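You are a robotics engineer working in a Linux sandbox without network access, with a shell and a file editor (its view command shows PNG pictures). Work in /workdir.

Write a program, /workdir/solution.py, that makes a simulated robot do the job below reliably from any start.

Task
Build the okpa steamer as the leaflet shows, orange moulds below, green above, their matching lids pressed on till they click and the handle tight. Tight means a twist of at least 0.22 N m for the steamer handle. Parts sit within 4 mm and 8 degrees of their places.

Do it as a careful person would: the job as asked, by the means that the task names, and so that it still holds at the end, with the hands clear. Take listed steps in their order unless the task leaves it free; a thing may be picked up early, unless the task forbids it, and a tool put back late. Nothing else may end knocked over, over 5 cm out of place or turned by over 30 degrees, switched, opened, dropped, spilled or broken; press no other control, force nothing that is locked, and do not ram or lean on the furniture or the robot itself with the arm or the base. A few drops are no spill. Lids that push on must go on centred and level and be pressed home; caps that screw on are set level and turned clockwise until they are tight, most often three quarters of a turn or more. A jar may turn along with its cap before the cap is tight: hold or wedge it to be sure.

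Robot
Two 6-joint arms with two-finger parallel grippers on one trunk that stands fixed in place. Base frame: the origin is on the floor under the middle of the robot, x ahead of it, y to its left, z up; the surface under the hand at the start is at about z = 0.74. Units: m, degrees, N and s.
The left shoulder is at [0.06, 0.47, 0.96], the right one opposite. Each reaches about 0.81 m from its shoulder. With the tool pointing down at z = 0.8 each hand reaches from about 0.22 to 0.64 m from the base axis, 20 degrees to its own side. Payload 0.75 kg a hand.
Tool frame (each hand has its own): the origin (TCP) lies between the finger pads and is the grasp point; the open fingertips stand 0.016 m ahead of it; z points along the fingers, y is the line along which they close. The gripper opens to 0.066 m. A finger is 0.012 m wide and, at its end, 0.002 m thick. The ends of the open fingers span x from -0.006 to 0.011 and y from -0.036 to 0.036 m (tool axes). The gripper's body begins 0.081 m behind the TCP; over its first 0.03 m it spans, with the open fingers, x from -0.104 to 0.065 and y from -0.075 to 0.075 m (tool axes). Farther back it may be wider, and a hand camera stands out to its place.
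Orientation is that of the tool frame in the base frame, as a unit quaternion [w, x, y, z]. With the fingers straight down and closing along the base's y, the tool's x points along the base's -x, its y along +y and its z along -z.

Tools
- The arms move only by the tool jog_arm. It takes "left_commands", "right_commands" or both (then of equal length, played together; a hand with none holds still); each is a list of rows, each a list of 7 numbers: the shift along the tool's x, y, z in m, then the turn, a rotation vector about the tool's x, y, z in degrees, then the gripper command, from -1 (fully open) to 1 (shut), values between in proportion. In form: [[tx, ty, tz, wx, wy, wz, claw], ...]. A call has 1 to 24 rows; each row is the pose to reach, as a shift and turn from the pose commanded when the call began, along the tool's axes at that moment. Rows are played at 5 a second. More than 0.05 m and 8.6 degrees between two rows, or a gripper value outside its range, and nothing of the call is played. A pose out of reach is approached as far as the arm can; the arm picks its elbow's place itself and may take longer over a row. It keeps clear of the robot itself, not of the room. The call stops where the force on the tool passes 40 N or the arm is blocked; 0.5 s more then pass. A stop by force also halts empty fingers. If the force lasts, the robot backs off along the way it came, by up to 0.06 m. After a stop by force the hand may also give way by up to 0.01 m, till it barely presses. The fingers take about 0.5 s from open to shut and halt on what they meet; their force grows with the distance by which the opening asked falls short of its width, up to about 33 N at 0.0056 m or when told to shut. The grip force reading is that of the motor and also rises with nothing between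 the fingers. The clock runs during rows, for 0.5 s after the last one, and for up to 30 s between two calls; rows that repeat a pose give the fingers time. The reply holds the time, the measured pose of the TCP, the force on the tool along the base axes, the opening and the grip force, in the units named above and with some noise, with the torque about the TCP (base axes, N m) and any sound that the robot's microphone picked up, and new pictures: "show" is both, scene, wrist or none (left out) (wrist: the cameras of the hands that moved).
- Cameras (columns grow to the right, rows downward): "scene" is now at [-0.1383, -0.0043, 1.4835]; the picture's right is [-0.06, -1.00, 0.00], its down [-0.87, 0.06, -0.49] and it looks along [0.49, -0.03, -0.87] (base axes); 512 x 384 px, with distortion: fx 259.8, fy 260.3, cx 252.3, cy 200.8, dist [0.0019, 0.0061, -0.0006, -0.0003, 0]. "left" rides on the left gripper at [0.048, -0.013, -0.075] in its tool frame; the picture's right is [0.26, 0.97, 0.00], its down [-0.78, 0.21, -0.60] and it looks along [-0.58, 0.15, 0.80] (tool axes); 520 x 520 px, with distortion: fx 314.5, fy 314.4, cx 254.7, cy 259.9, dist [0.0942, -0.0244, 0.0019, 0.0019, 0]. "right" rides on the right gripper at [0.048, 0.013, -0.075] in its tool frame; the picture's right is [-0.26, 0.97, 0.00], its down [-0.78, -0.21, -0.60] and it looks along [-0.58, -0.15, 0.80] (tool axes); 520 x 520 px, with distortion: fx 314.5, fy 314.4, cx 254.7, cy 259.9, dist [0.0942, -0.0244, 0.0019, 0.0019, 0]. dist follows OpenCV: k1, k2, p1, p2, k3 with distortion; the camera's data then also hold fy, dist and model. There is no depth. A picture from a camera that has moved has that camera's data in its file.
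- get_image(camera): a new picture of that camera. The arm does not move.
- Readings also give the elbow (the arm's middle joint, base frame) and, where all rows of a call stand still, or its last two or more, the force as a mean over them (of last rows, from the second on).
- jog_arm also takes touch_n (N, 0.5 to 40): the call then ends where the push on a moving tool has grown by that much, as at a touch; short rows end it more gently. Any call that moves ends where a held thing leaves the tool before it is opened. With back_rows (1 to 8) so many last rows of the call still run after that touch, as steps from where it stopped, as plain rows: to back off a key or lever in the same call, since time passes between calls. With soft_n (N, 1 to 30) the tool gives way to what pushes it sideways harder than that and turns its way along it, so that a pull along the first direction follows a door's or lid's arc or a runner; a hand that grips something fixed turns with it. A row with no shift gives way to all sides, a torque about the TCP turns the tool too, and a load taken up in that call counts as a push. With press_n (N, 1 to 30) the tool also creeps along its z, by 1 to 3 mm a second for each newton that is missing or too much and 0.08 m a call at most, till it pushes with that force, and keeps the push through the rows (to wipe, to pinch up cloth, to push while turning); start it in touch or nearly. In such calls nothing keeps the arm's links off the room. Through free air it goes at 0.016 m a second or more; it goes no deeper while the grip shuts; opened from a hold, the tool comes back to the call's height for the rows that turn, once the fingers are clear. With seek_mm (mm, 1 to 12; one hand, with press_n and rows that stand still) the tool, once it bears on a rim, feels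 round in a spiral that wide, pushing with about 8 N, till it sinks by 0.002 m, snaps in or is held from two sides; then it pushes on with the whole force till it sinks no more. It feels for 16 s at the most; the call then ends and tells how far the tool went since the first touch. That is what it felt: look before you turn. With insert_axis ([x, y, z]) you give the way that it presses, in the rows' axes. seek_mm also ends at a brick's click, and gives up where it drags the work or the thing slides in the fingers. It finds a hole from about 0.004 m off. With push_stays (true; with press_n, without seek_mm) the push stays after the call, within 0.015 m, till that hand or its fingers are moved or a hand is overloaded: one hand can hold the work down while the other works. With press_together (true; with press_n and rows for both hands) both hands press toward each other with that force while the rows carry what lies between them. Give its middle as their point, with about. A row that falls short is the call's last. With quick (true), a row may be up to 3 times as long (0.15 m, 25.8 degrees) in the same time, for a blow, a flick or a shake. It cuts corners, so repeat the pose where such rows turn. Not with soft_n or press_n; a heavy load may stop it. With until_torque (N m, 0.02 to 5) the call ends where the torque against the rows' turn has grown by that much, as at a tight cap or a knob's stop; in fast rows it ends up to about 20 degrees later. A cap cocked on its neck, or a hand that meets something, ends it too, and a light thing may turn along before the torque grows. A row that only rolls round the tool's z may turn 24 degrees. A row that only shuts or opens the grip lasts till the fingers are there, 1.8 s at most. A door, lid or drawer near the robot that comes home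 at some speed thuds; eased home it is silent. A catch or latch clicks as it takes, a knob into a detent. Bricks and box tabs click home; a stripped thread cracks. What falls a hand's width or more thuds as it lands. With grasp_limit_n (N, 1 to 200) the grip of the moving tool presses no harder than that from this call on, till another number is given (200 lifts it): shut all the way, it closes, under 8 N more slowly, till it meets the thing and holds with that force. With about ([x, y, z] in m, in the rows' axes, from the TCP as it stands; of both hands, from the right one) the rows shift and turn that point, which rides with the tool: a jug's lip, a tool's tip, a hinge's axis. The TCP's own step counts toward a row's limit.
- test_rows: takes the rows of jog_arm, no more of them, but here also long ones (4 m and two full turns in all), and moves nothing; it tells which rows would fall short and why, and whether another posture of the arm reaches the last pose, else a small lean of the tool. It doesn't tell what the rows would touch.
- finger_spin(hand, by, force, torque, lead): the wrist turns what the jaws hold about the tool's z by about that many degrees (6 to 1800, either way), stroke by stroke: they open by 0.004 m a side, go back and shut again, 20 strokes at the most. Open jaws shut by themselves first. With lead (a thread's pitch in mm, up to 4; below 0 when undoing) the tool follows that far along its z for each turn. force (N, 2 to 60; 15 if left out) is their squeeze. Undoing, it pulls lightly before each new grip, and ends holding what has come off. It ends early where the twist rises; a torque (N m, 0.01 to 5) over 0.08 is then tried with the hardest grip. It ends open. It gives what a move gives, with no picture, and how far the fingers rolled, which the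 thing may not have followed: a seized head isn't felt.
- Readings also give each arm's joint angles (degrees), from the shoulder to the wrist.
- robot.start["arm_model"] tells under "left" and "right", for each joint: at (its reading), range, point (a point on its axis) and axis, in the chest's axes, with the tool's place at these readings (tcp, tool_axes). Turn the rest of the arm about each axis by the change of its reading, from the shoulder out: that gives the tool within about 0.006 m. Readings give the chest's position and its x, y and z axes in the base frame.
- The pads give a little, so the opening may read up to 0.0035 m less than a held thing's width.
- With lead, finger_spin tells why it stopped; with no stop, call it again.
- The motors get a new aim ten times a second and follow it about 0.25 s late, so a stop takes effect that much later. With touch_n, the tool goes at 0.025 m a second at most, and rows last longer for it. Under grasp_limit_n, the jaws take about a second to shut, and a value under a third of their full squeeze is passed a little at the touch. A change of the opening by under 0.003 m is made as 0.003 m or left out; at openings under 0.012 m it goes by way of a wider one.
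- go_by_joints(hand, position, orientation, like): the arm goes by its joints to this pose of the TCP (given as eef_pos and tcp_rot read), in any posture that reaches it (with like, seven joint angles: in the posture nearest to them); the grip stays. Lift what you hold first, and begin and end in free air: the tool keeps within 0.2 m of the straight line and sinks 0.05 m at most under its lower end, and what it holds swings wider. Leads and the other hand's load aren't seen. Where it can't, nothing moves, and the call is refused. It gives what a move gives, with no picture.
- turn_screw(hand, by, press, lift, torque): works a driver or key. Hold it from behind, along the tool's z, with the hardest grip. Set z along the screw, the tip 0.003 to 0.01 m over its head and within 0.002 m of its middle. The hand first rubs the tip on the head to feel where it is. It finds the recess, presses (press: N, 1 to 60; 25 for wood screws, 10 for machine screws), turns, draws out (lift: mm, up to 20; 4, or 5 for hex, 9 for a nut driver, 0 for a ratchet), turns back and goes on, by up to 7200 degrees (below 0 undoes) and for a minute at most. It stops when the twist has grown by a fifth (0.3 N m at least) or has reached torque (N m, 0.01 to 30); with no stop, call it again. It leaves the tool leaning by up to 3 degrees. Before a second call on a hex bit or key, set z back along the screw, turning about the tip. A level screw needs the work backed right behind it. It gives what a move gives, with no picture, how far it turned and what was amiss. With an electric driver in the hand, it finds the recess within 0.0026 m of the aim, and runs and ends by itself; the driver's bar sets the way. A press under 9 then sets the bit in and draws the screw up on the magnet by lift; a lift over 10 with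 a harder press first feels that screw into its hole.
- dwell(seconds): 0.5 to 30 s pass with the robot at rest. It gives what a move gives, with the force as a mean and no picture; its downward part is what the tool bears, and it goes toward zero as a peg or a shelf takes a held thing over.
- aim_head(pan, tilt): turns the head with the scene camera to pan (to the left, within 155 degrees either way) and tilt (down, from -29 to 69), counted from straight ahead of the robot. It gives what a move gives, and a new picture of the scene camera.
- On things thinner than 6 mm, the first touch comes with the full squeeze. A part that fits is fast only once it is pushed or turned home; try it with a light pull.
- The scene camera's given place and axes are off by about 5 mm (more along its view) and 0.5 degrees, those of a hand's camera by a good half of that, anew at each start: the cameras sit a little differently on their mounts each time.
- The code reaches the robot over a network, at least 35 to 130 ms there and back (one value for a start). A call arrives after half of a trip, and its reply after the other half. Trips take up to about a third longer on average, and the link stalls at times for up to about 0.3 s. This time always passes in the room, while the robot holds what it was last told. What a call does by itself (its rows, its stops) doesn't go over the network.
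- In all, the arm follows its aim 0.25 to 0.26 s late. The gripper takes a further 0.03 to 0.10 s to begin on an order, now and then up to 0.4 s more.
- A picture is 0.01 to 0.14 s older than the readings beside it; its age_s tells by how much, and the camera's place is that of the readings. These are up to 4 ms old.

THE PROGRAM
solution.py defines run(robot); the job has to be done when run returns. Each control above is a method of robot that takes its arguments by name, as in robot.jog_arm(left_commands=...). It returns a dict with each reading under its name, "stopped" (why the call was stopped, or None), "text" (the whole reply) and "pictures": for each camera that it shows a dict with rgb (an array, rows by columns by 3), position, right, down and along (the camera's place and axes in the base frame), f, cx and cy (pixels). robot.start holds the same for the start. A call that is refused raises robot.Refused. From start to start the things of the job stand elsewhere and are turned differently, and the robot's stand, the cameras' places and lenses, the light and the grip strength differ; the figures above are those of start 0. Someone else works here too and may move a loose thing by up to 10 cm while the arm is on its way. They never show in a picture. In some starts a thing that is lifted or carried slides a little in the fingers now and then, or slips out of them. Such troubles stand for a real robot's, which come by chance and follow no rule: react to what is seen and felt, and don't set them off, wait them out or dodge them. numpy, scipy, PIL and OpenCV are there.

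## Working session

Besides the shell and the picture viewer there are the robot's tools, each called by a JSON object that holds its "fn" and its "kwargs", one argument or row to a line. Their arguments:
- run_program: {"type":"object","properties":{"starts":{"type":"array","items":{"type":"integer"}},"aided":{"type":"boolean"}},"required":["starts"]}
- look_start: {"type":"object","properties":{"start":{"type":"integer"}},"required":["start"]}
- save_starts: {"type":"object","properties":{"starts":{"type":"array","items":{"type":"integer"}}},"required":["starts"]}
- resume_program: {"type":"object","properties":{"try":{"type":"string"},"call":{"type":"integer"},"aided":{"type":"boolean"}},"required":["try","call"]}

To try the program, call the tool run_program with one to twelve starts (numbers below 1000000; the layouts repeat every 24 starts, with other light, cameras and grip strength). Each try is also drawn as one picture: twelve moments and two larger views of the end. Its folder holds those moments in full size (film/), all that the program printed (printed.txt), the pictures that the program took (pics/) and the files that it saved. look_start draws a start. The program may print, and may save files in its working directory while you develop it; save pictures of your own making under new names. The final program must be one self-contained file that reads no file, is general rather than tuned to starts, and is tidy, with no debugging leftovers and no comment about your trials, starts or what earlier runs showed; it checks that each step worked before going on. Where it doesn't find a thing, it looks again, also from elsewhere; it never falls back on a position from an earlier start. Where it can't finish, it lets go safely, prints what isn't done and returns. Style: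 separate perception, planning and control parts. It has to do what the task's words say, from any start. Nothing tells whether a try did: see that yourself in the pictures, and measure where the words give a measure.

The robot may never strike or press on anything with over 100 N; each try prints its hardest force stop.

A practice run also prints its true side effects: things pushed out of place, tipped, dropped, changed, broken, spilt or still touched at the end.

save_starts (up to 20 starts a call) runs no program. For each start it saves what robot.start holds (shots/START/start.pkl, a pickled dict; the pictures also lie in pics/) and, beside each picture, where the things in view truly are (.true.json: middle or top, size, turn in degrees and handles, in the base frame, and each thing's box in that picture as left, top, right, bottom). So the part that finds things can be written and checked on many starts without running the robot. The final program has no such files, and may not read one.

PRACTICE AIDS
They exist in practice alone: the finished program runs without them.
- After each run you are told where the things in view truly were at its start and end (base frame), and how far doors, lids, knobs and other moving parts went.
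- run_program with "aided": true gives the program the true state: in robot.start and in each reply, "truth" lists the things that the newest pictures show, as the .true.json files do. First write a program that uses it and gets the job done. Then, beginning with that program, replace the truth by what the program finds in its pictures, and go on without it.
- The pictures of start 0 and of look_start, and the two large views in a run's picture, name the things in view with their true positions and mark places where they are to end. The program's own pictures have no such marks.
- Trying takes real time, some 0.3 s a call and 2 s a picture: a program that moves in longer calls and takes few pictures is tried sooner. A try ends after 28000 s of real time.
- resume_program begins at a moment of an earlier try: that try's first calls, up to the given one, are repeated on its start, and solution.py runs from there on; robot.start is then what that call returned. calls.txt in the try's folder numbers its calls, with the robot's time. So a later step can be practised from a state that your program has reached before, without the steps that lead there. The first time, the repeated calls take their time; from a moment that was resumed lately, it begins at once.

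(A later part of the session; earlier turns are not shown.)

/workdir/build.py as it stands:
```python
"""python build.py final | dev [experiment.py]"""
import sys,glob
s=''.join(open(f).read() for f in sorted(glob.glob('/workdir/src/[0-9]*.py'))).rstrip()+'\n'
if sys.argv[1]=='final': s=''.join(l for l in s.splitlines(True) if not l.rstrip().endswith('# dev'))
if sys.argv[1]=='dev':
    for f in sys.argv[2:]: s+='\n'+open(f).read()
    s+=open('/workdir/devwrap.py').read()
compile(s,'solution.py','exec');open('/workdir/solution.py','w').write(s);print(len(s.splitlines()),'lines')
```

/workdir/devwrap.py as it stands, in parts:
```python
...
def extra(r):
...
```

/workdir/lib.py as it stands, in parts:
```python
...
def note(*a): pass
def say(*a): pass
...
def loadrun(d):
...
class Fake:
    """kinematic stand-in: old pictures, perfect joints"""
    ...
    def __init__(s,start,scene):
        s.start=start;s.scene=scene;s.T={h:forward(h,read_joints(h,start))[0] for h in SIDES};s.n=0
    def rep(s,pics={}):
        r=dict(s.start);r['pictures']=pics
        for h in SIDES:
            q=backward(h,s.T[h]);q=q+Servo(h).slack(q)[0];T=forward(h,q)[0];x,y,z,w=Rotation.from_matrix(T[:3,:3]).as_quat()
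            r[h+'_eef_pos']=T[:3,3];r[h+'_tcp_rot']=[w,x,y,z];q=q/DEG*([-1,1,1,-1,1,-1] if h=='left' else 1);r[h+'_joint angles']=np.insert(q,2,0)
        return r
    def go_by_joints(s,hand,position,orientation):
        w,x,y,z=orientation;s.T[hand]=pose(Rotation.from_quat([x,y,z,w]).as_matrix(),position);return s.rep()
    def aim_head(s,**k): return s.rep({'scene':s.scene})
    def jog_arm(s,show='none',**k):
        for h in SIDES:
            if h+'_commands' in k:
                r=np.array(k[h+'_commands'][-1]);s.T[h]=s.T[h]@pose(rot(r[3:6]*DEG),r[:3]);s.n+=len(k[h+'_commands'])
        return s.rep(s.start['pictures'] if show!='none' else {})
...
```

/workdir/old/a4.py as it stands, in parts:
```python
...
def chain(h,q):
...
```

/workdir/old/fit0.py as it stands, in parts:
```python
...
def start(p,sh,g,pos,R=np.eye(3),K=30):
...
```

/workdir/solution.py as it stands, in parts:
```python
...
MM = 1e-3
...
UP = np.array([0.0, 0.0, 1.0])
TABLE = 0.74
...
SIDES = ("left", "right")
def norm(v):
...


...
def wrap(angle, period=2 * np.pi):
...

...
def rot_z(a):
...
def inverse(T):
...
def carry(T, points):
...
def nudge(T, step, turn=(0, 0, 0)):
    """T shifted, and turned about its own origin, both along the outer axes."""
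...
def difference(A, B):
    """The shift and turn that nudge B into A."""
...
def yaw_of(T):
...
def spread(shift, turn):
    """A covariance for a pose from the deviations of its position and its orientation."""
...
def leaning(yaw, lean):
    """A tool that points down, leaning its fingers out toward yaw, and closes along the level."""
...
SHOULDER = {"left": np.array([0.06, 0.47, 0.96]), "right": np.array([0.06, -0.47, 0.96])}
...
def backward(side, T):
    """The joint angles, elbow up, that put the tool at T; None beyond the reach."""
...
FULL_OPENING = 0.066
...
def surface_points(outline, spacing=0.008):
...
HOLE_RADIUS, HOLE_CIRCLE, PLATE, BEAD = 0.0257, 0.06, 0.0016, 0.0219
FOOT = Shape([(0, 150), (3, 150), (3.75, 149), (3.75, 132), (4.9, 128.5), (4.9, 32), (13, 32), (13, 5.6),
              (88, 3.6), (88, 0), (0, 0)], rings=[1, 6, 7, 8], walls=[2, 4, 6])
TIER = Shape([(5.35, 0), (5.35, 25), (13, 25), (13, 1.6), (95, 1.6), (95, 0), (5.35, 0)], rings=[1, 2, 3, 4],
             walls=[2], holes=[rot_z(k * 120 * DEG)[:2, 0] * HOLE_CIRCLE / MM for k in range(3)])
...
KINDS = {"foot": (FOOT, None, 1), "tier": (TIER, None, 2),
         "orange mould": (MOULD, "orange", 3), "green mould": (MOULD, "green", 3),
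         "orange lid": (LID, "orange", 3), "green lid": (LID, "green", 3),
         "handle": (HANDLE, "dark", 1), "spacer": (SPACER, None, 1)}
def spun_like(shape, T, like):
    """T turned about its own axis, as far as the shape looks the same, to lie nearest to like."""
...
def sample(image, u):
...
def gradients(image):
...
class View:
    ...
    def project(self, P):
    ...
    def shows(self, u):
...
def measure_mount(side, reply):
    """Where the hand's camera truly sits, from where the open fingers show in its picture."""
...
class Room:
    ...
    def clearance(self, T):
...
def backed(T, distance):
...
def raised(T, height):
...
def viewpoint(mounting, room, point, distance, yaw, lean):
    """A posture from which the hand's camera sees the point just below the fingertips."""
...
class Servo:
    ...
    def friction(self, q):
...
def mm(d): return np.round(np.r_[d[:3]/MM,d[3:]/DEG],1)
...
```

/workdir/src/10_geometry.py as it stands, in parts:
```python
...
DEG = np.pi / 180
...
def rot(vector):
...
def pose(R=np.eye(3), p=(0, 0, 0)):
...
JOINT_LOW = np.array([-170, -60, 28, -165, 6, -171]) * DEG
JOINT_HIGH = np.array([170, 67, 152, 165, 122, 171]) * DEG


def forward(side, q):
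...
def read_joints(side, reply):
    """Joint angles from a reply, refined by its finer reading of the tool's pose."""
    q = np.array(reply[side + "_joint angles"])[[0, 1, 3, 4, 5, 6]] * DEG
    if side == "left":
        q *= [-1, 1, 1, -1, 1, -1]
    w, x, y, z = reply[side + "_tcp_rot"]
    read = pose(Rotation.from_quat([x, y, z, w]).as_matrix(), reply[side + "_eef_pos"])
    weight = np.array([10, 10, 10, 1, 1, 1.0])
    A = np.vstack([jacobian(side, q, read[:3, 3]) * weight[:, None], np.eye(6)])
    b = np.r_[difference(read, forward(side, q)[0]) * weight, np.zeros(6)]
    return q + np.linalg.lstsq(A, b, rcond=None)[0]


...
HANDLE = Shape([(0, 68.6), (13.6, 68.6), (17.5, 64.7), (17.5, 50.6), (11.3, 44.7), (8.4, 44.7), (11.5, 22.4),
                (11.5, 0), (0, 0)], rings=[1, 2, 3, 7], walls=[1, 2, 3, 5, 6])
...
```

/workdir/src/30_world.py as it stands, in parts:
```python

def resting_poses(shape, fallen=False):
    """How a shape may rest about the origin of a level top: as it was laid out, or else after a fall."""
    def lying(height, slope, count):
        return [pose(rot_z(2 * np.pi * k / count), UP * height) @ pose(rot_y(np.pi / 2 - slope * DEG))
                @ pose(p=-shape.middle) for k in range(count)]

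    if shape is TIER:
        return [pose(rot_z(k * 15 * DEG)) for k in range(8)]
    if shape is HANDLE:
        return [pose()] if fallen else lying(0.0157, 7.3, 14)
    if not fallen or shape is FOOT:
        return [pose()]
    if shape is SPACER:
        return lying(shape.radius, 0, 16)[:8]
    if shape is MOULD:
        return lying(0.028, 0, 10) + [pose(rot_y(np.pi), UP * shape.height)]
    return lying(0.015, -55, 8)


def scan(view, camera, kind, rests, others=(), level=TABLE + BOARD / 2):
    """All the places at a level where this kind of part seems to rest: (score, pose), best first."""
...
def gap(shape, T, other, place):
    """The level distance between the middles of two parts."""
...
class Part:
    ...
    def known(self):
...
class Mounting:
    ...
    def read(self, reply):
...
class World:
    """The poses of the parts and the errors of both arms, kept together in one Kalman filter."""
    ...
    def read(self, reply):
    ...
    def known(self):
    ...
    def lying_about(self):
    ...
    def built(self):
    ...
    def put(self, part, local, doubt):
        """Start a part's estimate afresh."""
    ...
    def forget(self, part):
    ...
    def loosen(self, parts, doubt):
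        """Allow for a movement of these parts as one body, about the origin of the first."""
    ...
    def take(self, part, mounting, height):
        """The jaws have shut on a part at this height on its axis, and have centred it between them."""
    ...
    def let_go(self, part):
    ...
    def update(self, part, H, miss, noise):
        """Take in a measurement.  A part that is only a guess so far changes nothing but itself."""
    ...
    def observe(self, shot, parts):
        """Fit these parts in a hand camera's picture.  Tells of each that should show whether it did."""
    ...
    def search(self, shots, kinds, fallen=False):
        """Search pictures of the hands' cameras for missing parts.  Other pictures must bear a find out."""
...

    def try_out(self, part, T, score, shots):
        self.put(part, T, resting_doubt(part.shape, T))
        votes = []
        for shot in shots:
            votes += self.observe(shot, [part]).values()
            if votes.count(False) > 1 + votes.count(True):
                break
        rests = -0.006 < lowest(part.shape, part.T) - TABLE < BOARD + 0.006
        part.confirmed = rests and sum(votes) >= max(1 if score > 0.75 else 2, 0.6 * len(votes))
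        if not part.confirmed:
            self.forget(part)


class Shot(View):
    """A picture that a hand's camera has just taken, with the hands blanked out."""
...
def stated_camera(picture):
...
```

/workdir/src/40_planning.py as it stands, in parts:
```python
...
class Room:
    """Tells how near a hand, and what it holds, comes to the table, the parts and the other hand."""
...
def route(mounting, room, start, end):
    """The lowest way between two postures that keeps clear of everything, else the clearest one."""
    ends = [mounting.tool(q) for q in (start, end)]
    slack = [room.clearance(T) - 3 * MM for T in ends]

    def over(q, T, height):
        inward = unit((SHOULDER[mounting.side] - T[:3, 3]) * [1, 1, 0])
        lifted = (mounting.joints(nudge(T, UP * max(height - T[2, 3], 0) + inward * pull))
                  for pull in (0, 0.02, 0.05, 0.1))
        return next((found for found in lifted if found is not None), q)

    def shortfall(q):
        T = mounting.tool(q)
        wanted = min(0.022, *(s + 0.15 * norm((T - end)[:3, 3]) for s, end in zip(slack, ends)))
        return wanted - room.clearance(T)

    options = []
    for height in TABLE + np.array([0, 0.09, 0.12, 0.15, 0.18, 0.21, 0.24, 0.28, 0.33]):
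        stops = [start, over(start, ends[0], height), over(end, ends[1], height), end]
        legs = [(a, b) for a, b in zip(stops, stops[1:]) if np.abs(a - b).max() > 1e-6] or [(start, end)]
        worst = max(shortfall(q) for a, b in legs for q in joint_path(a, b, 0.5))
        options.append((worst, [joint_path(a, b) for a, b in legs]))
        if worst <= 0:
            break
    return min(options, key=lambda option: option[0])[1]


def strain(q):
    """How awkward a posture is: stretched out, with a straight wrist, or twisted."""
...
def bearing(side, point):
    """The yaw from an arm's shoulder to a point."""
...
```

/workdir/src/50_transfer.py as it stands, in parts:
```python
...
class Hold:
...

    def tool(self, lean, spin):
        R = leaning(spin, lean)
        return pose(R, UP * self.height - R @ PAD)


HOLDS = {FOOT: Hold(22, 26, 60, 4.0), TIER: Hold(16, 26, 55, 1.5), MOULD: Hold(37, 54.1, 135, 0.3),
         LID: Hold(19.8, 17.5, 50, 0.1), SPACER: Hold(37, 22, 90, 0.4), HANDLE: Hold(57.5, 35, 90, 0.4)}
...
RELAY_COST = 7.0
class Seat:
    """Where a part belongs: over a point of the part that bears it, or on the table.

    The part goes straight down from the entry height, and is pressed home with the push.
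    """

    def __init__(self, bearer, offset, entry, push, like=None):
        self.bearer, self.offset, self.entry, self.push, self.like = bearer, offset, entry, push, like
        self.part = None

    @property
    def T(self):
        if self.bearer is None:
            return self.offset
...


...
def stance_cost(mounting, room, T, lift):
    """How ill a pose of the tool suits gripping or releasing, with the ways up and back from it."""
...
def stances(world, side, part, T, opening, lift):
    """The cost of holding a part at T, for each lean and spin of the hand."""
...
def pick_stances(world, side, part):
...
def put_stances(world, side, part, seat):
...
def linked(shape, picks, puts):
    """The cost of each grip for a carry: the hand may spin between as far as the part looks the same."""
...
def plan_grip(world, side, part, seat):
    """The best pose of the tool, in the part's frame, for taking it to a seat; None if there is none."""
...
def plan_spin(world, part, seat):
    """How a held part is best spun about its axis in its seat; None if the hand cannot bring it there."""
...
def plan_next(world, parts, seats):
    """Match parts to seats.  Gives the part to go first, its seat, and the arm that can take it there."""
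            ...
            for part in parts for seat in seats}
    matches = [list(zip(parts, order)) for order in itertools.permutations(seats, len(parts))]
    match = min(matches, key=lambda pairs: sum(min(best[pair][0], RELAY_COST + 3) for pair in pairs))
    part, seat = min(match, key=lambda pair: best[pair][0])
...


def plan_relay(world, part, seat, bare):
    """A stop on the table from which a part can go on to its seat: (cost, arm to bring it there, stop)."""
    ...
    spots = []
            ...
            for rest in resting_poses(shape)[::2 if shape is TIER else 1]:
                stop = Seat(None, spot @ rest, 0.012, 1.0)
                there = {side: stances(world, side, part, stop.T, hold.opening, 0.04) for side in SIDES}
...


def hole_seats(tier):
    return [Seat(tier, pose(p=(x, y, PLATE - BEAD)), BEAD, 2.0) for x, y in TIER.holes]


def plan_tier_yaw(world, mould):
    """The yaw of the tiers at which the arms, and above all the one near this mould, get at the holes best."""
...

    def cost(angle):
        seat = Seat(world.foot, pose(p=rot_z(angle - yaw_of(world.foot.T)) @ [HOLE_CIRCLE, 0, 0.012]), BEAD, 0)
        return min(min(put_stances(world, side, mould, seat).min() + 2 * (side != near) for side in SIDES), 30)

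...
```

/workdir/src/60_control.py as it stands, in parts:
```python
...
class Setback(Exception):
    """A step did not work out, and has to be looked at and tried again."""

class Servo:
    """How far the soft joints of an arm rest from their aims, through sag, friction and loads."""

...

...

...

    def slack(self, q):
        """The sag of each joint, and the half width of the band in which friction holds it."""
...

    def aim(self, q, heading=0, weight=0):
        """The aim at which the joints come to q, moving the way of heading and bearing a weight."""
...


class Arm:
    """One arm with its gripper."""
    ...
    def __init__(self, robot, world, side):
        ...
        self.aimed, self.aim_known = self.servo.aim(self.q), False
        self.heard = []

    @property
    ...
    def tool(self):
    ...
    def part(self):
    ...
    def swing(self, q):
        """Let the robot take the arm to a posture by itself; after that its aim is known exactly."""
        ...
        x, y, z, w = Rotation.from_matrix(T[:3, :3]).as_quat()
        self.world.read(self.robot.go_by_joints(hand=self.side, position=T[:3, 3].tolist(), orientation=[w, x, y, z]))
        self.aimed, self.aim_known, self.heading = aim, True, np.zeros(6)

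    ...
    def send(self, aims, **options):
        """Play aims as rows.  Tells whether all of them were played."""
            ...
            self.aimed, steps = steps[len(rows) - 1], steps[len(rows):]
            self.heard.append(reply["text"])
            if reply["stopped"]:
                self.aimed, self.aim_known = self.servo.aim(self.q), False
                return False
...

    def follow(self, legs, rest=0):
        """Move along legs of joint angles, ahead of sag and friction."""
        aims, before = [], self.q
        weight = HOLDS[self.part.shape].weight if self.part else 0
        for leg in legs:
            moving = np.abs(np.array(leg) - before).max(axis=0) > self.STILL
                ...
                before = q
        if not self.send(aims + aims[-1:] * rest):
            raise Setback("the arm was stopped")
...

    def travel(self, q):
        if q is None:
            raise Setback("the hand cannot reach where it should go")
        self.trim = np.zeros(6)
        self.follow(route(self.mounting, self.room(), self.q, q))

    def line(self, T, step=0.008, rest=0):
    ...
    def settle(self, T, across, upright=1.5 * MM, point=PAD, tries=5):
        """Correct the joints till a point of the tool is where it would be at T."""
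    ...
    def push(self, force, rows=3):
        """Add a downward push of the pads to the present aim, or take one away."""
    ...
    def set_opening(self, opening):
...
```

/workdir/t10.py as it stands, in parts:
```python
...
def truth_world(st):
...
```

```bash
cd /workdir && python - <<'E'
import re
s=open('build.py').read()
s=s.replace("if not l.rstrip().endswith('# dev'))","if not l.rstrip().endswith('# dev') and not l.strip().startswith(('say(','note(')))")
open('build.py','w').write(s)

s=open('src/40_planning.py').read()
s=s.replace('''    """The lowest way between two postures that keeps clear of everything, else the clearest one."""''',
'''    """The lowest way between two postures that keeps clear, else the clearest: (clearance lacking, legs)."""''')
s=s.replace("    return min(options, key=lambda option: option[0])[1]\n\n\ndef strain","    return min(options, key=lambda option: option[0])\n\n\ndef strain")
open('src/40_planning.py','w').write(s)

s=open('src/50_transfer.py').read()
s=s.replace('''    match = min(matches,''','''    match = min(matches,''')
s=s.replace('''    matches = [list(zip(parts, order)) for order in itertools.permutations(seats, len(parts))]
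''','''    count = min(len(parts), len(seats))
    matches = [list(zip(some, order)) for some in itertools.combinations(parts, count)
               for order in itertools.permutations(seats, count)]
''')
s+='''

def plan_stroke(world, side, handle):
    """The longest clockwise stroke that a hand can give the handle: (cost, lean, first spin, last spin)."""
    hold, mounting = HOLDS[HANDLE], world.mountings[side]
    room = Room(world, side, hold.release, [handle])
    spins = bearing(side, handle.middle) + np.arange(90, -91, -5) * DEG
    options = [(np.inf, 0, 0, 0)]
    for lean in np.arange(0, 66, 5) * DEG:
        tools = [pose(p=handle.T[:3, 3]) @ hold.tool(lean, spin) for spin in spins]
        fine = [stance_cost(mounting, room, T, 0.01) < 3 for T in tools]
        for good, group in itertools.groupby(range(len(spins)), fine.__getitem__):
            group = list(group)
            if good and len(group) > 4:
                options.append((1 / (spins[group[0]] - spins[group[-1]]) + lean, lean, *spins[[group[0], group[-1]]]))
    return min(options)
'''
open('src/50_transfer.py','w').write(s)

s=open('src/60_control.py').read()
s=s.replace('''        self.world.read(self.robot.go_by_joints(hand=self.side, position=T[:3, 3].tolist(), orientation=[w, x, y, z]))
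''','''        like = np.insert(aim * JOINT_SIGNS[self.side] / DEG, 2, 0)
        self.world.read(self.robot.go_by_joints(hand=self.side, position=T[:3, 3].tolist(),
                                                orientation=[w, x, y, z], like=like.tolist()))
''')
s=s.replace('''            self.heard.append(reply["text"])
            if reply["stopped"]:
''','''            self.reply = reply
            self.clicked |= "click" in reply["text"]
            if reply["stopped"]:
                say('STOPPED',self.side,extra(reply))
''')
s=s.replace("        self.heard = []\n","        self.reply, self.clicked = None, False\n")
s=s.replace('''    def follow(self, legs, rest=0):
        """Move along legs of joint angles, ahead of sag and friction."""
        aims, before = [], self.q
        weight = HOLDS[self.part.shape].weight if self.part else 0
''','''    def follow(self, legs, rest=0, press=0, **options):
        """Move along legs of joint angles, ahead of sag and friction, and pressing down with a force."""
        aims, before = [], self.q
        weight = (HOLDS[self.part.shape].weight if self.part else 0) - press
''')
s=s.replace("if not self.send(aims + aims[-1:] * rest):","if not self.send(aims + aims[-1:] * rest, **options):")
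s=s.replace('''    def travel(self, q):
        if q is None:
            raise Setback("the hand cannot reach where it should go")
        self.trim = np.zeros(6)
        self.follow(route(self.mounting, self.room(), self.q, q))
''','''    def route(self, q):
        if q is None:
            raise Setback("the hand cannot reach where it should go")
        return route(self.mounting, self.room(), self.q, q)

    def travel(self, q):
        """Go through free air.  An arm that ends far from where it should has lost track of its aim."""
        self.trim = np.zeros(6)
        if np.abs(self.follow(self.route(q)[1])).max() > 2 * DEG or not self.aim_known:
            say('resync',self.side,(self.q-q)/DEG)
            self.swing(q)
''')
open('src/60_control.py','w').write(s)

s=open('src/10_geometry.py').read()
s=s.replace('''    q = np.array(reply[side + "_joint angles"])[[0, 1, 3, 4, 5, 6]] * DEG
    if side == "left":
        q *= [-1, 1, 1, -1, 1, -1]
''','''    q = np.delete(reply[side + "_joint angles"], 2) * JOINT_SIGNS[side] * DEG
''')
s=s.replace('''JOINT_HIGH = np.array([170, 67, 152, 165, 122, 171]) * DEG
''','''JOINT_HIGH = np.array([170, 67, 152, 165, 122, 171]) * DEG
JOINT_SIGNS = {"left": np.array([-1, 1, 1, -1, 1, -1]), "right": np.ones(6)}
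''')
open('src/10_geometry.py','w').write(s)
E
python - <<'E'
import sys;sys.path.insert(0,'/workdir')
import os;os.chdir('/workdir')
from lib import *
log,notes=loadrun('011_start123')
for i,(n,k,r) in enumerate(log):
    if isinstance(r,dict) and r.get('stopped'): print(i,r['text'])
print(log[60][2]['text'])
print(log[60][2].keys())
E
```

```text
143 time_s: 391.1
left_eef_pos: [0.4921, 0.0317, 1.0236]
left_tcp_rot: [-0.104, 0.909, -0.089, 0.393]
left_ft_force: [1.2, -2.6, 0.4]
left_ft_torque: [0.16, -0.02, 0.15]
left_grip_width: 0.0658
left_grip_force: 0.1
left_joint angles: [58.3, 41.6, 0.0, 46.1, -45.3, 75.1, -127.6]
left_elbow: [0.1879, 0.2628, 1.1451]
right_eef_pos: [0.3806, -0.0489, 1.0129]
right_tcp_rot: [0.294, -0.409, 0.849, 0.159]
right_ft_force: [1.9, 1.8, 1.8]
right_ft_torque: [-0.04, 0.05, 0.02]
right_grip_width: 0.066
right_grip_force: 0.0
right_joint angles: [52.3, 10.5, 0.0, 94.2, 2.0, 36.4, -0.4]
right_elbow: [0.129, -0.3799, 1.2441]
left joints allow a turn about the tool's z of: [40.0, -300.0]
the left wrist leant on something, up to 8 N
chest position: [-0.0, -0.0001, 0.96]
chest axes: [[1.0, 0.0, 0.0], [0.0, 1.0, 0.0], [0.0, 0.0, 1.0]]
head pan, tilt: [0.0, 52.0]
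stops so far: 1, the hardest at 40 N
stopped in row 12 (left hand): the force on the tool passed its limit at 40 N (the readings are from after the stop) (hand on the other arm); the commanded pose is now the measured one
time_s: 177.0
left_eef_pos: [0.5077, 0.0747, 0.9387]
left_tcp_rot: [0.285, 0.366, 0.882, -0.087]
left_ft_force: [1.0, -0.9, 2.0]
left_mean force: [1.51, -0.77, 3.24]
left_ft_torque: [0.07, 0.13, -0.02]
left_grip_width: 0.0246
left_grip_force: 32.9
left_joint angles: [41.8, 29.1, 0.0, 78.5, -2.0, 37.9, -2.1]
left_elbow: [0.2069, 0.3381, 1.1931]
right_eef_pos: [0.3825, -0.0552, 1.0028]
right_tcp_rot: [0.281, -0.408, 0.855, 0.151]
right_ft_force: [-2.4, -3.4, 0.1]
right_mean force: [-2.27, -4.44, -0.02]
right_ft_torque: [-0.08, 0.05, 0.07]
right_grip_width: 0.066
right_grip_force: 0.0
right_joint angles: [51.6, 11.1, 0.0, 94.6, 2.2, 37.1, -0.7]
right_elbow: [0.1317, -0.379, 1.243]
left joints allow a turn about the tool's z of: [170.0, -170.0]
right joints allow a turn about the tool's z of: [170.0, -170.0]
chest position: [-0.0, -0.0001, 0.96]
chest axes: [[1.0, 0.0, 0.0], [0.0, 1.0, 0.0], [0.0, 0.0, 1.0]]
head pan, tilt: [0.0, 52.0]
dict_keys(['stopped', 'text', 'time_s', 'left_eef_pos', 'left_tcp_rot', 'left_ft_force', 'left_mean force', 'left_ft_torque', 'left_grip_width', 'left_grip_force', 'left_joint angles', 'left_elbow', 'right_eef_pos', 'right_tcp_rot', 'right_ft_force', 'right_mean force', 'right_ft_torque', 'right_grip_width', 'right_grip_force', 'right_joint angles', 'right_elbow', "left joints allow a turn about the tool's z of", "right joints allow a turn about the tool's z of", 'chest position', 'chest axes', 'head pan, tilt', 'truth', 'pictures'])
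```

```bash
cd /workdir && cat > src/70_skills.py <<'E'


# ---- Looking and fetching ----------------------------------------------------------------------------

# Poses of the left tool (x, y, z, yaw and lean in degrees); the right one's are their mirror images.
HOME = (0.30, 0.46, 1.02, -10, 10)
SURVEY = [(0.40, 0.55, 1.00, -15, -30), (0.55, 0.45, 1.00, -90, -30), (0.45, 0.35, 1.00, -60, -30),
          (0.45, 0.40, 1.00, 15, -30), (0.40, 0.15, 0.97, -15, -20), (0.40, 0.15, 0.97, -45, -20),
          (0.30, 0.15, 1.00, -90, -30)]


def posture(side, x, y, z, yaw, lean):
    sign = 1 if side == "left" else -1
    return backward(side, pose(leaning(sign * yaw * DEG, lean * DEG), (x, sign * y, z)))


class Hands:
    """What the two arms do together: keep out of each other's way, look about and pick parts up."""

    def __init__(self, robot):
        self.robot, self.world = robot, World()
        self.world.read(robot.start)
        self.arms = {side: Arm(robot, self.world, side) for side in SIDES}

    def partner(self, arm):
        return self.arms[arm.other.side]

    def nearest(self, point):
        return self.arms[min(SIDES, key=lambda side: norm(point - SHOULDER[side]))]

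    def go_home(self, arm):
        home = posture(arm.side, *HOME)
        if np.abs(home - arm.q).max() > 3 * DEG:
            arm.travel(home)

    def move(self, arm, q, further=()):
        """Take an arm to a posture, once the other is out of the way of that and of further tool poses."""
        apart = Room(self.world, arm.side, FULL_OPENING, self.world.parts, floor=0, other_hand=[arm.other.now])
        ways = [arm.mounting.tool(step) for leg in arm.route(q)[1] for step in leg[::2]]
        if min(apart.clearance(T) for T in [*ways, arm.mounting.tool(q), *further]) < 0.012:
            self.go_home(self.partner(arm))
        arm.travel(q)

    def shots(self, arms):
        rows = {arm.side + "_commands": [[0, 0, 0, 0, 0, 0, arm.claw]] for arm in arms}
        reply = self.robot.jog_arm(**rows, show="wrist")
        self.world.read(reply)
        pictures = dict(reply["pictures"])
        for arm in arms:
            if arm.side not in pictures:
                pictures.update(self.robot.get_image(camera=arm.side)["pictures"])
        return [Shot(self.world, arm.side, pictures[arm.side]) for arm in arms]

    def look(self, arms, parts):
        """Take new pictures.  Tells of each part that should show whether any of them shows it."""
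        shown = {}
        for shot in self.shots(arms):
            for part, seen in self.world.observe(shot, list(dict.fromkeys(parts))).items():
                shown[part] = seen or shown.get(part, False)
        say('  look',[a.side[0] for a in arms],[(p.kind,int(b)) for p,b in shown.items() if not b],len(shown))
        note('look',{p.index[0]:(p.kind,p.T) for p in self.world.known()},{s:(m.offsets,m.base,m.camera,m.frame) for s,m in self.world.mountings.items()},[p.index[0] for p in parts])
        return shown

    def scene(self):
        for arm in self.arms.values():
            self.go_home(arm)
        return self.robot.aim_head(pan=0, tilt=52)["pictures"]["scene"]

    def views(self, arm, point, distance, turns):
        """Pictures of a point from several sides."""
        shots = []
        for turn in np.array(turns) * DEG * (1 if arm.side == "left" else -1):
            q = viewpoint(arm.mounting, arm.room(), point, distance, bearing(arm.side, point) + turn, 15 * DEG)
            shots += self.view_from(arm, q) if q is not None else []
        return shots

    def view_from(self, arm, q):
        self.move(arm, q)
        shots = self.shots([arm])
        self.world.observe(shots[0], self.world.lying_about())
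        return shots

    def survey(self):
        """Pictures of the whole table from both hands."""
        self.world.spot(self.scene(), ("foot", "tier", "handle"))
        shots = []
        for arm in self.arms.values():
            for view in SURVEY:
                shots += self.view_from(arm, posture(arm.side, *view))
            if self.world.foot.known:
                shots += self.views(arm, self.world.foot.T[:3, 3] + 0.04 * UP, 0.32, (-30, 30))
            self.go_home(arm)
        return shots

    def find_again(self, part):
        """Search round the place where a part was last."""
        point = part.middle * [1, 1, 0] + UP * TABLE
        self.world.forget(part)
        if part.shape in (TIER, HANDLE):
            self.world.spot(self.scene(), [part.kind])
        if not part.known:
            shots = self.views(self.nearest(point), point, 0.3, (-35, 0, 35))
            for fallen in (False, True):
                self.world.search(shots, [part.kind], fallen)
        say('find_again',part.kind,[np.round(p.T[:3,3],3).tolist() if p.known else None for p in self.world.parts if p.kind==part.kind],'was',point)

    def find_steamer(self):
        """Search for the steamer, which is not where it was."""
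        point = self.world.foot.T[:3, 3] + 0.04 * UP
        for arm in sorted(self.arms.values(), key=lambda arm: arm.part is not None):
            if self.world.follow_steamer(self.views(arm, point, 0.38, (-25, 25))):
                return
        raise Setback("the steamer cannot be found")

    def approach(self, arm, part, seat):
        """Bring the open hand close to a part and look at it.  Gives the tool's pose for the grip."""
        arm.opening = HOLDS[part.shape].opening
        for _ in range(4):
            grip, before = plan_grip(self.world, arm.side, part, seat), part.T
            if grip is None:
                raise Setback(f"the {part.kind} cannot be gripped")
            target = part.T @ grip
            self.move(arm, arm.mounting.joints(backed(target, 0.06)), [target, raised(target, 0.05)])
            near = [other for other in self.world.lying_about() if norm(other.middle - part.middle) < 0.15]
            self.world.loosen([part], spread(np.array([2, 2, 1]) * MM, 2 * DEG))
            if not self.look([arm], near).get(part):
                self.find_again(part)
                raise Setback(f"the {part.kind} is not where it was")
            change = difference(spun_like(part.shape, part.T, before), before)
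            say('approach',part.kind,arm.side,'lean %.0f'%(np.arccos(-grip[2,2])/DEG),'moved',mm(change))
            if norm(change[:3]) < 0.008 and norm(change[3:]) < 8 * DEG:
                return nudge(before, change[:3], change[3:]) @ grip
        raise Setback(f"the {part.kind} does not keep still")

    def pick(self, arm, part, seat):
        hold, target = HOLDS[part.shape], self.approach(arm, part, seat)
        arm.line(backed(target, 0.012), rest=1)
        arm.line(target, 0.004, rest=1)
        arm.settle(target, 1.5 * MM, tries=2)
        say('pick err',mm(difference(arm.tool,target)))
        arm.set_opening(0)
        say('width',arm.mounting.width)
        if not hold.fits(arm.mounting.width):
            raise Setback(f"the {part.kind} is not in the grip")
        self.world.take(part, arm.mounting, hold.height)
        g0=part.local  # dev
        arm.line(raised(arm.tool, way_up(self.world, part)))
        shown = self.look([arm], [part])
        say('grip change',mm(difference(part.local,g0)),shown.get(part))

    def back_off(self, arm):
        """After a setback: take stock of what the hand holds, and get it into free air."""
        part = arm.part
        if part and not HOLDS[part.shape].fits(arm.mounting.width):
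            self.world.let_go(part)
        if arm.part:
            arm.line(raised(arm.tool, way_up(self.world, part)))
        elif arm.opening < FULL_OPENING or not arm.aim_known:
            arm.set_opening(min(max(arm.mounting.width + 0.014, 0.03), FULL_OPENING))
            arm.line(backed(arm.tool, 0.05))
            arm.opening = FULL_OPENING
        if not arm.aim_known:
            arm.swing(arm.q)
        if part and not part.holder:
            self.find_again(part)


# ---- Putting in place --------------------------------------------------------------------------------

class Delivery:
    """A held part on its way into a seat.  The other hand's camera watches."""

    def __init__(self, hands, arm, seat):
        self.hands, self.world, self.arm, self.seat = hands, hands.world, arm, seat
        self.part, self.hold = arm.part, HOLDS[arm.part.shape]
        self.watcher = hands.partner(arm) if seat.bearer else None
        self.spin = 0

    def tool_at(self, height):
        return raised(self.seat.T, height) @ pose(rot_z(self.spin)) @ inverse(self.part.local)

    def miss(self):
        return difference(spun_like(self.part.shape, self.part.T, self.seat.T), self.seat.T)

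    def look(self):
        """Tells whether the part shows."""
        steamer = self.world.built()
        shown = self.hands.look([arm for arm in (self.watcher, self.arm) if arm], steamer + [self.part])
        if self.watcher and not any(shown.get(part) for part in steamer):
            raise SteamerMoved
        return shown.get(self.part, False)

    def post_watcher(self):
        ghosts = [self.tool_at(height) for height in (0, 0.06, 0.12, 0.18)] + [backed(self.tool_at(0), 0.07)]
        point = self.world.foot.T[:3, 3] + 0.09 * UP
        q = viewpoint(self.watcher.mounting, self.watcher.room(ghosts), point, 0.35,
                      bearing(self.watcher.side, point), 42 * DEG)
        if q is None:
            self.hands.go_home(self.watcher)
        elif np.abs(q - self.watcher.q).max() > 4 * DEG:
            self.watcher.travel(q)

    def approach(self):
        """Come over the seat, higher than the post till the steamer has been seen."""
        self.spin = plan_spin(self.world, self.part, self.seat)
        if self.spin is None:
            raise BadGrip(f"the {self.part.kind} cannot be brought to its seat")
        joints, low = self.arm.mounting.joints, self.seat.entry + 0.015
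        if self.watcher:
            high = max(low, TABLE + FOOT.height + 0.015 - self.seat.T[2, 3])
            self.hands.move(self.arm, next((q for q in (joints(self.tool_at(h)) for h in (high, low))
                                            if q is not None), None))
            self.post_watcher()
            self.world.loosen(self.world.built(), spread(np.array([1, 1, 0]) * MM, np.array([0, 0, 1]) * DEG))
            self.look()
            say('hover',mm(self.miss()))
        if norm(self.miss()[:3] - UP * low) > 0.01:
            self.hands.move(self.arm, joints(self.tool_at(low)))

    def line_up(self):
        """Bring the part just over its entry, till the pictures agree that it is there."""
        for _ in range(4):
            self.arm.settle(self.tool_at(self.seat.entry + 0.004), self.seat.play, 2 * MM, self.part.local[:3, 3])
            a=mm(self.miss())  # dev
            self.look()
            say('entry',a,mm(self.miss()))
            if norm(self.miss()[:2]) < 1.2 * self.seat.play:
                return

    def lower(self):
        """Go down into the seat.  Tells whether the part got past its entry."""
        inside = max(self.seat.entry - 0.009, 0)
        self.arm.line(self.tool_at(inside), 0.003, rest=1)
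        say('entered',mm(self.miss()),inside)
        if self.seat.entry > 0.012 and self.miss()[2] > self.seat.entry - 0.0025:
            self.arm.line(self.tool_at(self.seat.entry + 0.008))
            return False
        if inside:
            self.arm.line(self.tool_at(0), 0.005, rest=1)
        say('down',mm(self.miss()))
        return True

    def press(self):
        """Push the part home; a lid till it clicks."""
        pushed, self.arm.clicked = 0, False
        while pushed < self.seat.push and not self.arm.clicked:
            step = min(self.seat.push - pushed, 4)
            self.arm.push(step)
            pushed += step
            say('pushed',pushed,mm(self.miss()),self.arm.reply[self.arm.side+'_ft_force'],self.arm.mounting.width,extra(self.arm.reply))
        self.arm.push(-pushed)

    def release(self):
        self.arm.set_opening(self.hold.release)
        self.world.let_go(self.part)
        self.world.loosen([self.part], spread(1.5 * MM, 2 * DEG))
        self.arm.line(backed(self.arm.tool, 0.06))
        self.arm.opening = FULL_OPENING

    def seated(self):
        miss = self.miss()
        return norm(miss[:2]) < 4 * MM and abs(miss[2]) < 3.5 * MM and norm(miss[3:]) < 6 * DEG

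    def enter(self):
        self.approach()
        for _ in range(4):
            self.line_up()
            if self.lower():
                return
        raise BadGrip(f"the {self.part.kind} does not go into its seat")

    def carry_out(self):
        self.enter()
        self.press()
        self.world.loosen([self.part], spread(1.5 * MM, 2 * DEG))
        self.world.loosen(self.world.built(), spread(np.array([1, 1, 0]) * MM, np.array([0, 0, 1]) * DEG))
        self.look()
        say('seen',mm(self.miss()))
        self.release()
        shown = self.look()
        say('released',mm(self.miss()),shown)
        if self.seat.bearer:
            if not self.seated():
                raise Setback(f"the {self.part.kind} does not sit right")
            self.part.built, self.seat.part = True, self.part
E
python - <<'E'
s=open('src/60_control.py').read()
s=s.replace('''class Servo:''','''class BadGrip(Setback):
    """A part cannot be put in its seat the way it is held."""


class SteamerMoved(Setback):
    """The steamer does not show where it should."""


class Servo:''')
open('src/60_control.py','w').write(s)
s=open('src/50_transfer.py').read()
s=s.replace('''    def tool(self, lean, spin):''','''    def fits(self, width):
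        return -0.005 < width - self.width < 0.003

    def tool(self, lean, spin):''')
s=s.replace('''    The part goes straight down from the entry height, and is pressed home with the push.
    """

    def __init__(self, bearer, offset, entry, push, like=None):
        self.bearer, self.offset, self.entry, self.push, self.like = bearer, offset, entry, push, like
        self.part = None
''','''    The part is lined up within the play, goes straight down from the entry height, and is pressed home
    with the push.
    """

    def __init__(self, bearer, offset, entry, play, push, like=None):
        self.bearer, self.offset, self.entry, self.play, self.push = bearer, offset, entry, play, push
        self.like, self.part = like, None
''')
s=s.replace("Seat(None, spot @ rest, 0.012, 1.0)","Seat(None, spot @ rest, 0.012, 5 * MM, 1.0)")
s=s.replace("PLATE - BEAD)), BEAD, 2.0)","PLATE - BEAD)), BEAD, 1.5 * MM, 2.0)")
s=s.replace("0.012]), BEAD, 0)","0.012]), BEAD, 0, 0)")
s=s.replace('''def plan_tier_yaw''','''def way_up(world, part):
    """How far a part has to go straight up to be free; from the post, that is over its tip."""
    threaded = part.shape is not FOOT and gap(part.shape, part.T, FOOT, world.foot.T) < 0.008
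    return max(0.035, (TABLE + FOOT.height + 0.01 - part.T[2, 3]) * threaded)


def plan_tier_yaw''')
open('src/50_transfer.py','w').write(s)
s=open('src/30_world.py').read()
s=s.replace('''    def try_out(self''','''    def follow_steamer(self, shots):
        """Search pictures for the steamer's top tier, or its bare foot, and move all its parts along."""
        steamer = self.built()
        top = max((part for part in steamer if part.shape in (FOOT, TIER)), key=lambda part: part.T[2, 3])
        for shot in shots:
            for _, T in scan(shot, shot.camera, top.kind, resting_poses(top.shape), level=top.T[2, 3]):
                if gap(top.shape, T, top.shape, top.T) < 0.16:
                    before = [part.local for part in steamer]
                    shift = pose(rot_z(yaw_of(spun_like(top.shape, T, top.T))), np.r_[T[:2, 3], top.T[2, 3]])
                    shift = shift @ inverse(pose(rot_z(yaw_of(top.T)), top.T[:3, 3]))
                    for part in steamer:
                        part.local = shift @ part.local
                    self.loosen(steamer, spread((0.008, 0.008, 0), (0, 0, 4 * DEG)))
                    votes = [vote for other in shots for vote in self.observe(other, steamer).values()]
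                    if sum(votes) >= max(2, 0.6 * len(votes)):
                        return True
                    for part, local in zip(steamer, before):
                        part.local = local
        return False

    def try_out(self''')
open('src/30_world.py','w').write(s)
E
cat > src/80_job.py <<'E'


# ======================================================================================================
# The job
# ======================================================================================================

class Unfinished(Exception):
    """The job cannot be completed."""


class Job:
    """The leaflet's steps, each tried till it has been seen to work."""

    SPARE_TRIES = 7

    def __init__(self, robot):
        self.hands = Hands(robot)
        self.world, self.arms = self.hands.world, self.hands.arms
        self.failures = (Setback, robot.Refused)

    def prepare(self):
        for side, arm in self.arms.items():
            arm.mounting.camera, _ = measure_mount(side, self.hands.robot.start)
        for side, arm in self.arms.items():
            arm.swing(posture(side, *HOME))
        self.world.search(self.hands.survey(), [kind for kind in KINDS if kind != "handle"])
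        say('missing',[p.kind for p in self.world.parts if not p.known])
        self.loose("foot")[0].built = True

    def loose(self, kind):
        """The parts of a kind that are still to be built in.  If none is known, the table is searched."""
        for _ in range(3):
            parts = [part for part in self.world.lying_about() if part.kind == kind and not part.built]
            if parts:
                return parts
            say('new survey for',kind)
            shots = self.hands.survey()
            for fallen in (False, True):
                self.world.search(shots, [kind], fallen)
        raise Unfinished(f"no {kind} can be found")

    def carrier(self):
        return next((arm for arm in self.arms.values() if arm.part), None)

    def fetch(self, kind, seats):
        """Get a part into a hand that can take it to one of the seats, if need be by way of the table."""
        part, seat, cost, side = plan_next(self.world, self.loose(kind), seats)
        say('=====',kind,side,round(cost,1))
        if cost > RELAY_COST:
            relay_cost, relay_side, stop = plan_relay(self.world, part, seat, Tabletop(self.hands.scene()).bare)
            say('relay',relay_cost,relay_side,stop and stop.T[:3,3])
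            if relay_cost < cost + 4:
                self.hands.pick(self.arms[relay_side], part, stop)
                Delivery(self.hands, self.arms[relay_side], stop).carry_out()
                part, seat, cost, side = plan_next(self.world, [part], seats)
                say('===== then',kind,side,round(cost,1))
        self.hands.pick(self.arms[side], part, seat)
        return seat

    def put_down(self, arm):
        stop = plan_stop(self.world, arm.part, Tabletop(self.hands.scene()).bare)
        Delivery(self.hands, arm, stop).carry_out()

    def install(self, kind, seats, way=Delivery):
        """Fill the seats with parts of a kind.  Gives these parts."""
        seat, trouble, setbacks = None, None, 0
        while not all(seat.part for seat in seats):
            try:
                if trouble:
                    self.recover(trouble)
                    trouble = None
                if not self.carrier():
                    seat = self.fetch(kind, [seat for seat in seats if not seat.part])
                way(self.hands, self.carrier(), seat).carry_out()
            except self.failures as failure:
                say('SETBACK',repr(failure))
                trouble, setbacks = failure, setbacks + 1
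                if setbacks > self.SPARE_TRIES:
                    raise Unfinished(f"{kind}: {failure}") from None
        return [seat.part for seat in seats]

    def recover(self, trouble):
        for arm in self.arms.values():
            self.hands.back_off(arm)
        if isinstance(trouble, SteamerMoved):
            self.hands.find_steamer()
        if isinstance(trouble, BadGrip) and self.carrier():
            self.put_down(self.carrier())
E
python - <<'E'
s=open('/workdir/src/30_world.py').read()
s+='''

class Tabletop(View):
    """The scene camera's picture, asked where the table is bare and flat."""

    def __init__(self, picture):
        super().__init__(picture)
        self.back = inverse(stated_camera(picture))
        gx, gy = gradients(cv2.GaussianBlur(np.log(self.rgb + 14), (0, 0), 1.0))
        self.steps = np.sqrt((gx * gx + gy * gy).sum(axis=2))

    def bare(self, point, radius):
        patch = point + surface_points(np.array([[0, 0], [radius + 0.015, 0]]), 0.004)
        return np.percentile(sample(self.steps, self.project(carry(self.back, patch))[None]), 97) < 0.04
'''
open('/workdir/src/30_world.py','w').write(s)
s=open('/workdir/src/50_transfer.py').read()
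a=s.index('def plan_relay');b=s.index('def hole_seats')
s=s[:a]+'''def table_stops(world, part, bare):
    """Free places on the table, well within the reach of both arms: (cost, seat), the best first."""
    shape, spots = part.shape, []
    for x, y in itertools.product(np.arange(0.28, 0.61, 0.02), np.arange(-0.5, 0.51, 0.02)):
        spot = pose(p=(x, y, TABLE))
        free = min(gap(shape, spot, other.shape, other.T) - other.shape.radius
                   for other in world.lying_about() if other is not part) - max(shape.radius, shape.height / 2)
        if free > 0.012:
            far = max(norm((spot[:3, 3] - SHOULDER[side])[:2]) for side in SIDES)
            spots.append((far + 2 * max(0.05 - free, 0) + 0.25 * (not bare(spot[:3, 3], shape.size)), spot))
    chosen = []
    for cost, spot in sorted(spots, key=lambda option: option[0]):
        if all(norm((spot - other)[:3, 3]) > 0.07 for _, other in chosen):
            chosen.append((cost, spot))
    rests = resting_poses(shape)[::2 if shape is TIER else 1]
    return [[(5 * cost, Seat(None, spot @ rest, 0.012, 5 * MM, 1.0)) for rest in rests] for cost, spot in chosen]


def plan_relay(world, part, seat, bare):
    """A stop on the table from which a part can go on to its seat: (cost, arm to bring it there, stop)."""
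    shape, options = part.shape, [(np.inf, None, None)]
    picks = {side: pick_stances(world, side, part) for side in SIDES}
    puts = {side: put_stances(world, side, part, seat) for side in SIDES}
    for cost, stop in itertools.chain(*table_stops(world, part, bare)[:6]):
        there = {side: stances(world, side, part, stop.T, HOLDS[shape].opening, 0.04) for side in SIDES}
        onward = min(linked(shape, there[side], puts[side]).min() for side in SIDES)
        options += [(linked(shape, picks[side], there[side]).min() + onward + cost, side, stop) for side in SIDES]
    return min(options, key=lambda option: option[0])


def plan_stop(world, part, bare):
    """A place on the table where a held part can be put down; None if there is none."""
    stops = (stop for _, stop in itertools.chain(*table_stops(world, part, bare)))
    return next((stop for stop in stops if plan_spin(world, part, stop) is not None), None)


'''+s[b:]
open('/workdir/src/50_transfer.py','w').write(s)
E
cat > exp/e3.py <<'E'
def experiment(robot):
    job=Job(robot);h=job.hands;w=job.world
    job.prepare()
    yaw=plan_tier_yaw(w,job.loose('orange mould')[0])
    t1,=job.install('tier',[Seat(w.foot,pose(rot_z(yaw),UP*.032),.118,.8*MM,2)])
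    ms=job.install('orange mould',hole_seats(t1)[:1])
    job.install('orange lid',[Seat(m,pose(p=UP*.0412),.007,1.2*MM,36) for m in ms])
    job.install('spacer',[Seat(w.foot,pose(p=UP*.057),.093,.8*MM,2)])
    t2,=job.install('tier',[Seat(w.foot,pose(p=UP*.107),.043,.8*MM,2,t1)])
    seat=Seat(w.foot,pose(p=UP*.132),.018,.7*MM,4)
    job.fetch('handle',[seat])
    arm=job.carrier();d=Delivery(h,arm,seat);handle=arm.part
    d.approach();d.line_up();d.lower()
    for k in range(3):
        arm.push(2);say('pushed',mm(d.miss()),arm.reply[arm.side+'_ft_force'],extra(arm.reply))
    d.look();say('seen',mm(d.miss()))
    arm.push(-6)
    d.release();d.look();say('released',mm(d.miss()))
    cost,lean,a,b,side=min((*plan_stroke(w,s,handle),s) for s in SIDES)
    say('stroke',cost,lean/DEG,a/DEG,b/DEG,side)
    hold=HOLDS[HANDLE];arm2=h.arms[side]
    if arm2 is not arm: h.go_home(arm)
    arm=arm2;arm.opening=hold.opening;watcher=h.partner(arm)
    def tool(spin): return pose(p=np.r_[w.foot.T[:2,3],handle.T[2,3]])@hold.tool(lean,spin)
    h.move(arm,arm.mounting.joints(backed(tool(a),.06)),[tool(x) for x in np.linspace(a,b,5)])
    point=w.foot.T[:3,3]+.12*UP
    q=viewpoint(watcher.mounting,watcher.room([tool(x) for x in np.linspace(a,b,5)]),point,.35,bearing(watcher.side,point),42*DEG)
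    if q is not None: watcher.travel(q)
    h.look([watcher,arm],w.built()+[handle])
    arm.line(tool(a),.004,rest=1)
    total=0
    for k in range(24):
        arm.settle(tool(a),1.2*MM);arm.set_opening(0)
        n=int((a-b)/(12*DEG))+1;sp=np.linspace(a,b,n+1);top=0
        for s0,s1 in zip(sp,sp[1:]):
            path=[arm.mounting.joints(tool(x)) for x in np.linspace(s0,s1,5)[1:]]
            e=arm.follow([path],press=4);r=arm.reply
            tz=np.dot(r[side+'_ft_torque'],arm.tool[:3,2]);total+=s0-s1
            say('turn %.0f'%(total/DEG),'err',np.round(e/DEG,2),'tz %.2f'%tz,r[side+'_ft_torque'],r[side+'_ft_force'],mm(difference(arm.tool,tool(s1))),[x for x in extra(r) if 'allow' not in x])
            top=max(top,abs(e[5]))
        arm.push(-4);arm.set_opening(hold.release)
        w.loosen([handle],spread(1*MM,1*DEG));w.loosen(w.built(),spread(np.array([1,1,0])*MM,np.array([0,0,2])*DEG))
        h.look([watcher,arm],w.built()+[handle])
        say('stroke end z %.1f'%((handle.T[2,3]-w.foot.T[2,3])/MM),'yaw t1 %.1f t2 %.1f'%(yaw_of(t1.T)/DEG,yaw_of(t2.T)/DEG),w.foot.T[:2,3]/MM)
        if total>900*DEG or abs(wrap(yaw_of(t1.T)-yaw,120*DEG))>12*DEG: break
        arm.follow([[arm.mounting.joints(tool(x)) for x in np.linspace(b,a,int((a-b)/(4*DEG))+2)[1:]]])
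    arm.line(backed(arm.tool,.06))
    h.scene()
E
python build.py dev exp/e3.py && cat t11.py | head -3 && export OMP_NUM_THREADS=1 OPENBLAS_NUM_THREADS=1 && sed -i 's/def go_by_joints(s,hand,position,orientation):/def go_by_joints(s,hand,position,orientation,like=None):/' lib.py && cat > t11.py <<'E'
# smoke test with a kinematic fake and blind perception
import sys,os;ST=int(sys.argv[1]);sys.argv=['x']
src=open('solution.py').read();ns={};exec(compile(src,'solution.py','exec'),ns)
import lib,pickle,numpy as np
st=pickle.load(open(f'shots/{ST}/start.pkl','rb'))
import t10
F=lib.Fake(st,st['pictures']['scene'])
F.width={'left':.066,'right':.066}
tw=t10.truth_world(ST);W=[]
def spot(self,*a):
    W[:]=[self]
    for p,t in zip(self.parts,tw.parts):
        if t.known and not p.known: self.put(p,t.T,ns['spread'](.001,.01));p.confirmed=True
        if p.kind=='handle' and not p.known: self.put(p,ns['pose'](p=(.33,-.25,.749))@ns['resting_poses'](p.shape)[ST%14],ns['spread'](.001,.01));p.confirmed=True
ns['World'].spot=spot;ns['World'].search=lambda *a,**k:None;ns['World'].observe=lambda s,shot,parts:{p:True for p in parts}
rep=F.rep;jog=F.jog_arm
def rep2(*a):
    r=rep(*a)
    for h in F.width: r[h+'_grip_width']=F.width[h]
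    r['stopped']=None;r['text']='click' if 0 else ''
    return r
F.rep=rep2
def jog2(**k):
    for h in ('left','right'):
        if h+'_commands' in k:
            o=(1-k[h+'_commands'][-1][6])*.033
            if o>0: F.width[h]=o
            else:
                p=min(W[0].known(),key=lambda p:np.linalg.norm(ns['carry'](p.T,ns['UP']*ns['HOLDS'][p.shape].height)-F.T[h][:3,3]));F.width[h]=ns['HOLDS'][p.shape].width
    return jog(**k)
F.jog_arm=jog2
os.chdir('tmp')
if os.path.exists('say.txt'): os.remove('say.txt')
ns['run'](F);print('rows',F.n)
E
time python t11.py 0; grep -v look tmp/say.txt | cut -c1-170 | grep -E '=====|SETB|stroke |Error|File|relay' | head -40
```

```text
1835 lines
# smoke test with a kinematic fake and blind perception
import sys;sys.argv=['x']
src=open('solution.py').read();ns={};exec(compile(src,'solution.py','exec'),ns)
EXC Unfinished('orange mould: the orange mould does not sit right')
calls 476 real 74 cpu 74
rows 2485
#46 ===== tier left 1.4
#74 SETBACK Setback('the tier does not sit right')
#74 ===== tier left 0.9
#117 ===== orange mould left 0.2
#162 SETBACK Setback('the orange mould does not sit right')
#162 ===== orange mould left 0.8
#208 SETBACK Setback('the orange mould does not sit right')
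#208 ===== orange mould left 1.6
#254 SETBACK Setback('the orange mould does not sit right')
#254 ===== orange mould left 3.3
#299 SETBACK Setback('the orange mould does not sit right')
#299 ===== orange mould left 3.3
#343 SETBACK Setback('the orange mould does not sit right')
#343 ===== orange mould left 3.3
#387 SETBACK Setback('the orange mould does not sit right')
#387 ===== orange mould left 3.3
#431 SETBACK Setback('the orange mould does not sit right')
#431 ===== orange mould left 3.3
#475 SETBACK Setback('the orange mould does not sit right')
  File "solution.py", line 1828, in run
  File "solution.py", line 1757, in experiment
  File "solution.py", line 1741, in install
real	1m14.838s
user	1m13.550s
sys	0m0.548s
```

```bash
cd /workdir && python - <<'E'
s=open('lib.py').read()
s=s.replace("for h in SIDES};s.n=0","for h in SIDES};s.n=0;s.q={h:read_joints(h,start) for h in SIDES}\n    def play(s,h,T):\n        c=backward(h,T);sag,band=Servo(h).slack(s.q[h]);s.q[h]=np.clip(s.q[h],c+sag-band,c+sag+band)")
s=s.replace("q=backward(h,s.T[h]);q=q+Servo(h).slack(q)[0];T=","s.play(h,s.T[h]);q=s.q[h];T=")
s=s.replace("                r=np.array(k[h+'_commands'][-1]);s.T[h]","                for r in np.array(k[h+'_commands']): s.play(h,s.T[h]@pose(rot(r[3:6]*DEG),r[:3]))\n                r=np.array(k[h+'_commands'][-1]);s.T[h]")
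open('lib.py','w').write(s)
E
export OMP_NUM_THREADS=1 OPENBLAS_NUM_THREADS=1; time python t11.py 0; grep -v look tmp/say.txt | cut -c1-170 | grep -E '=====|SETB|stroke |Error|File|relay|released' | head -40
```

```text
EXC Unfinished('tier: the tier does not sit right')
calls 234 real 33 cpu 32
rows 1375
#46 ===== tier left 1.4
#72 released [-1.3  1.4 -4.   0.3  0.2 -0.1] True
#72 SETBACK Setback('the tier does not sit right')
#72 ===== tier left 0.4
#95 released [-1.3  1.4 -4.   0.2  0.4  0.2] True
#95 SETBACK Setback('the tier does not sit right')
#95 ===== tier left 0.4
#118 released [-1.2  1.4 -4.   0.4  0.2 -0.2] True
#118 SETBACK Setback('the tier does not sit right')
#118 ===== tier left 0.4
#141 released [-1.3  1.4 -4.   0.2  0.4  0.3] True
#141 SETBACK Setback('the tier does not sit right')
#141 ===== tier left 0.4
#164 released [-1.2  1.4 -4.   0.4  0.2 -0.2] True
#164 SETBACK Setback('the tier does not sit right')
#164 ===== tier left 0.4
#187 released [-1.3  1.4 -4.   0.2  0.4  0.3] True
#187 SETBACK Setback('the tier does not sit right')
#187 ===== tier left 0.4
#210 released [-1.2  1.4 -4.   0.4  0.2 -0.2] True
#210 SETBACK Setback('the tier does not sit right')
#210 ===== tier left 0.4
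#233 released [-1.3  1.4 -4.   0.2  0.4  0.3] True
#233 SETBACK Setback('the tier does not sit right')
  File "solution.py", line 1828, in run
  File "solution.py", line 1756, in experiment
  File "solution.py", line 1741, in install
real	0m33.305s
user	0m32.467s
sys	0m0.377s
```

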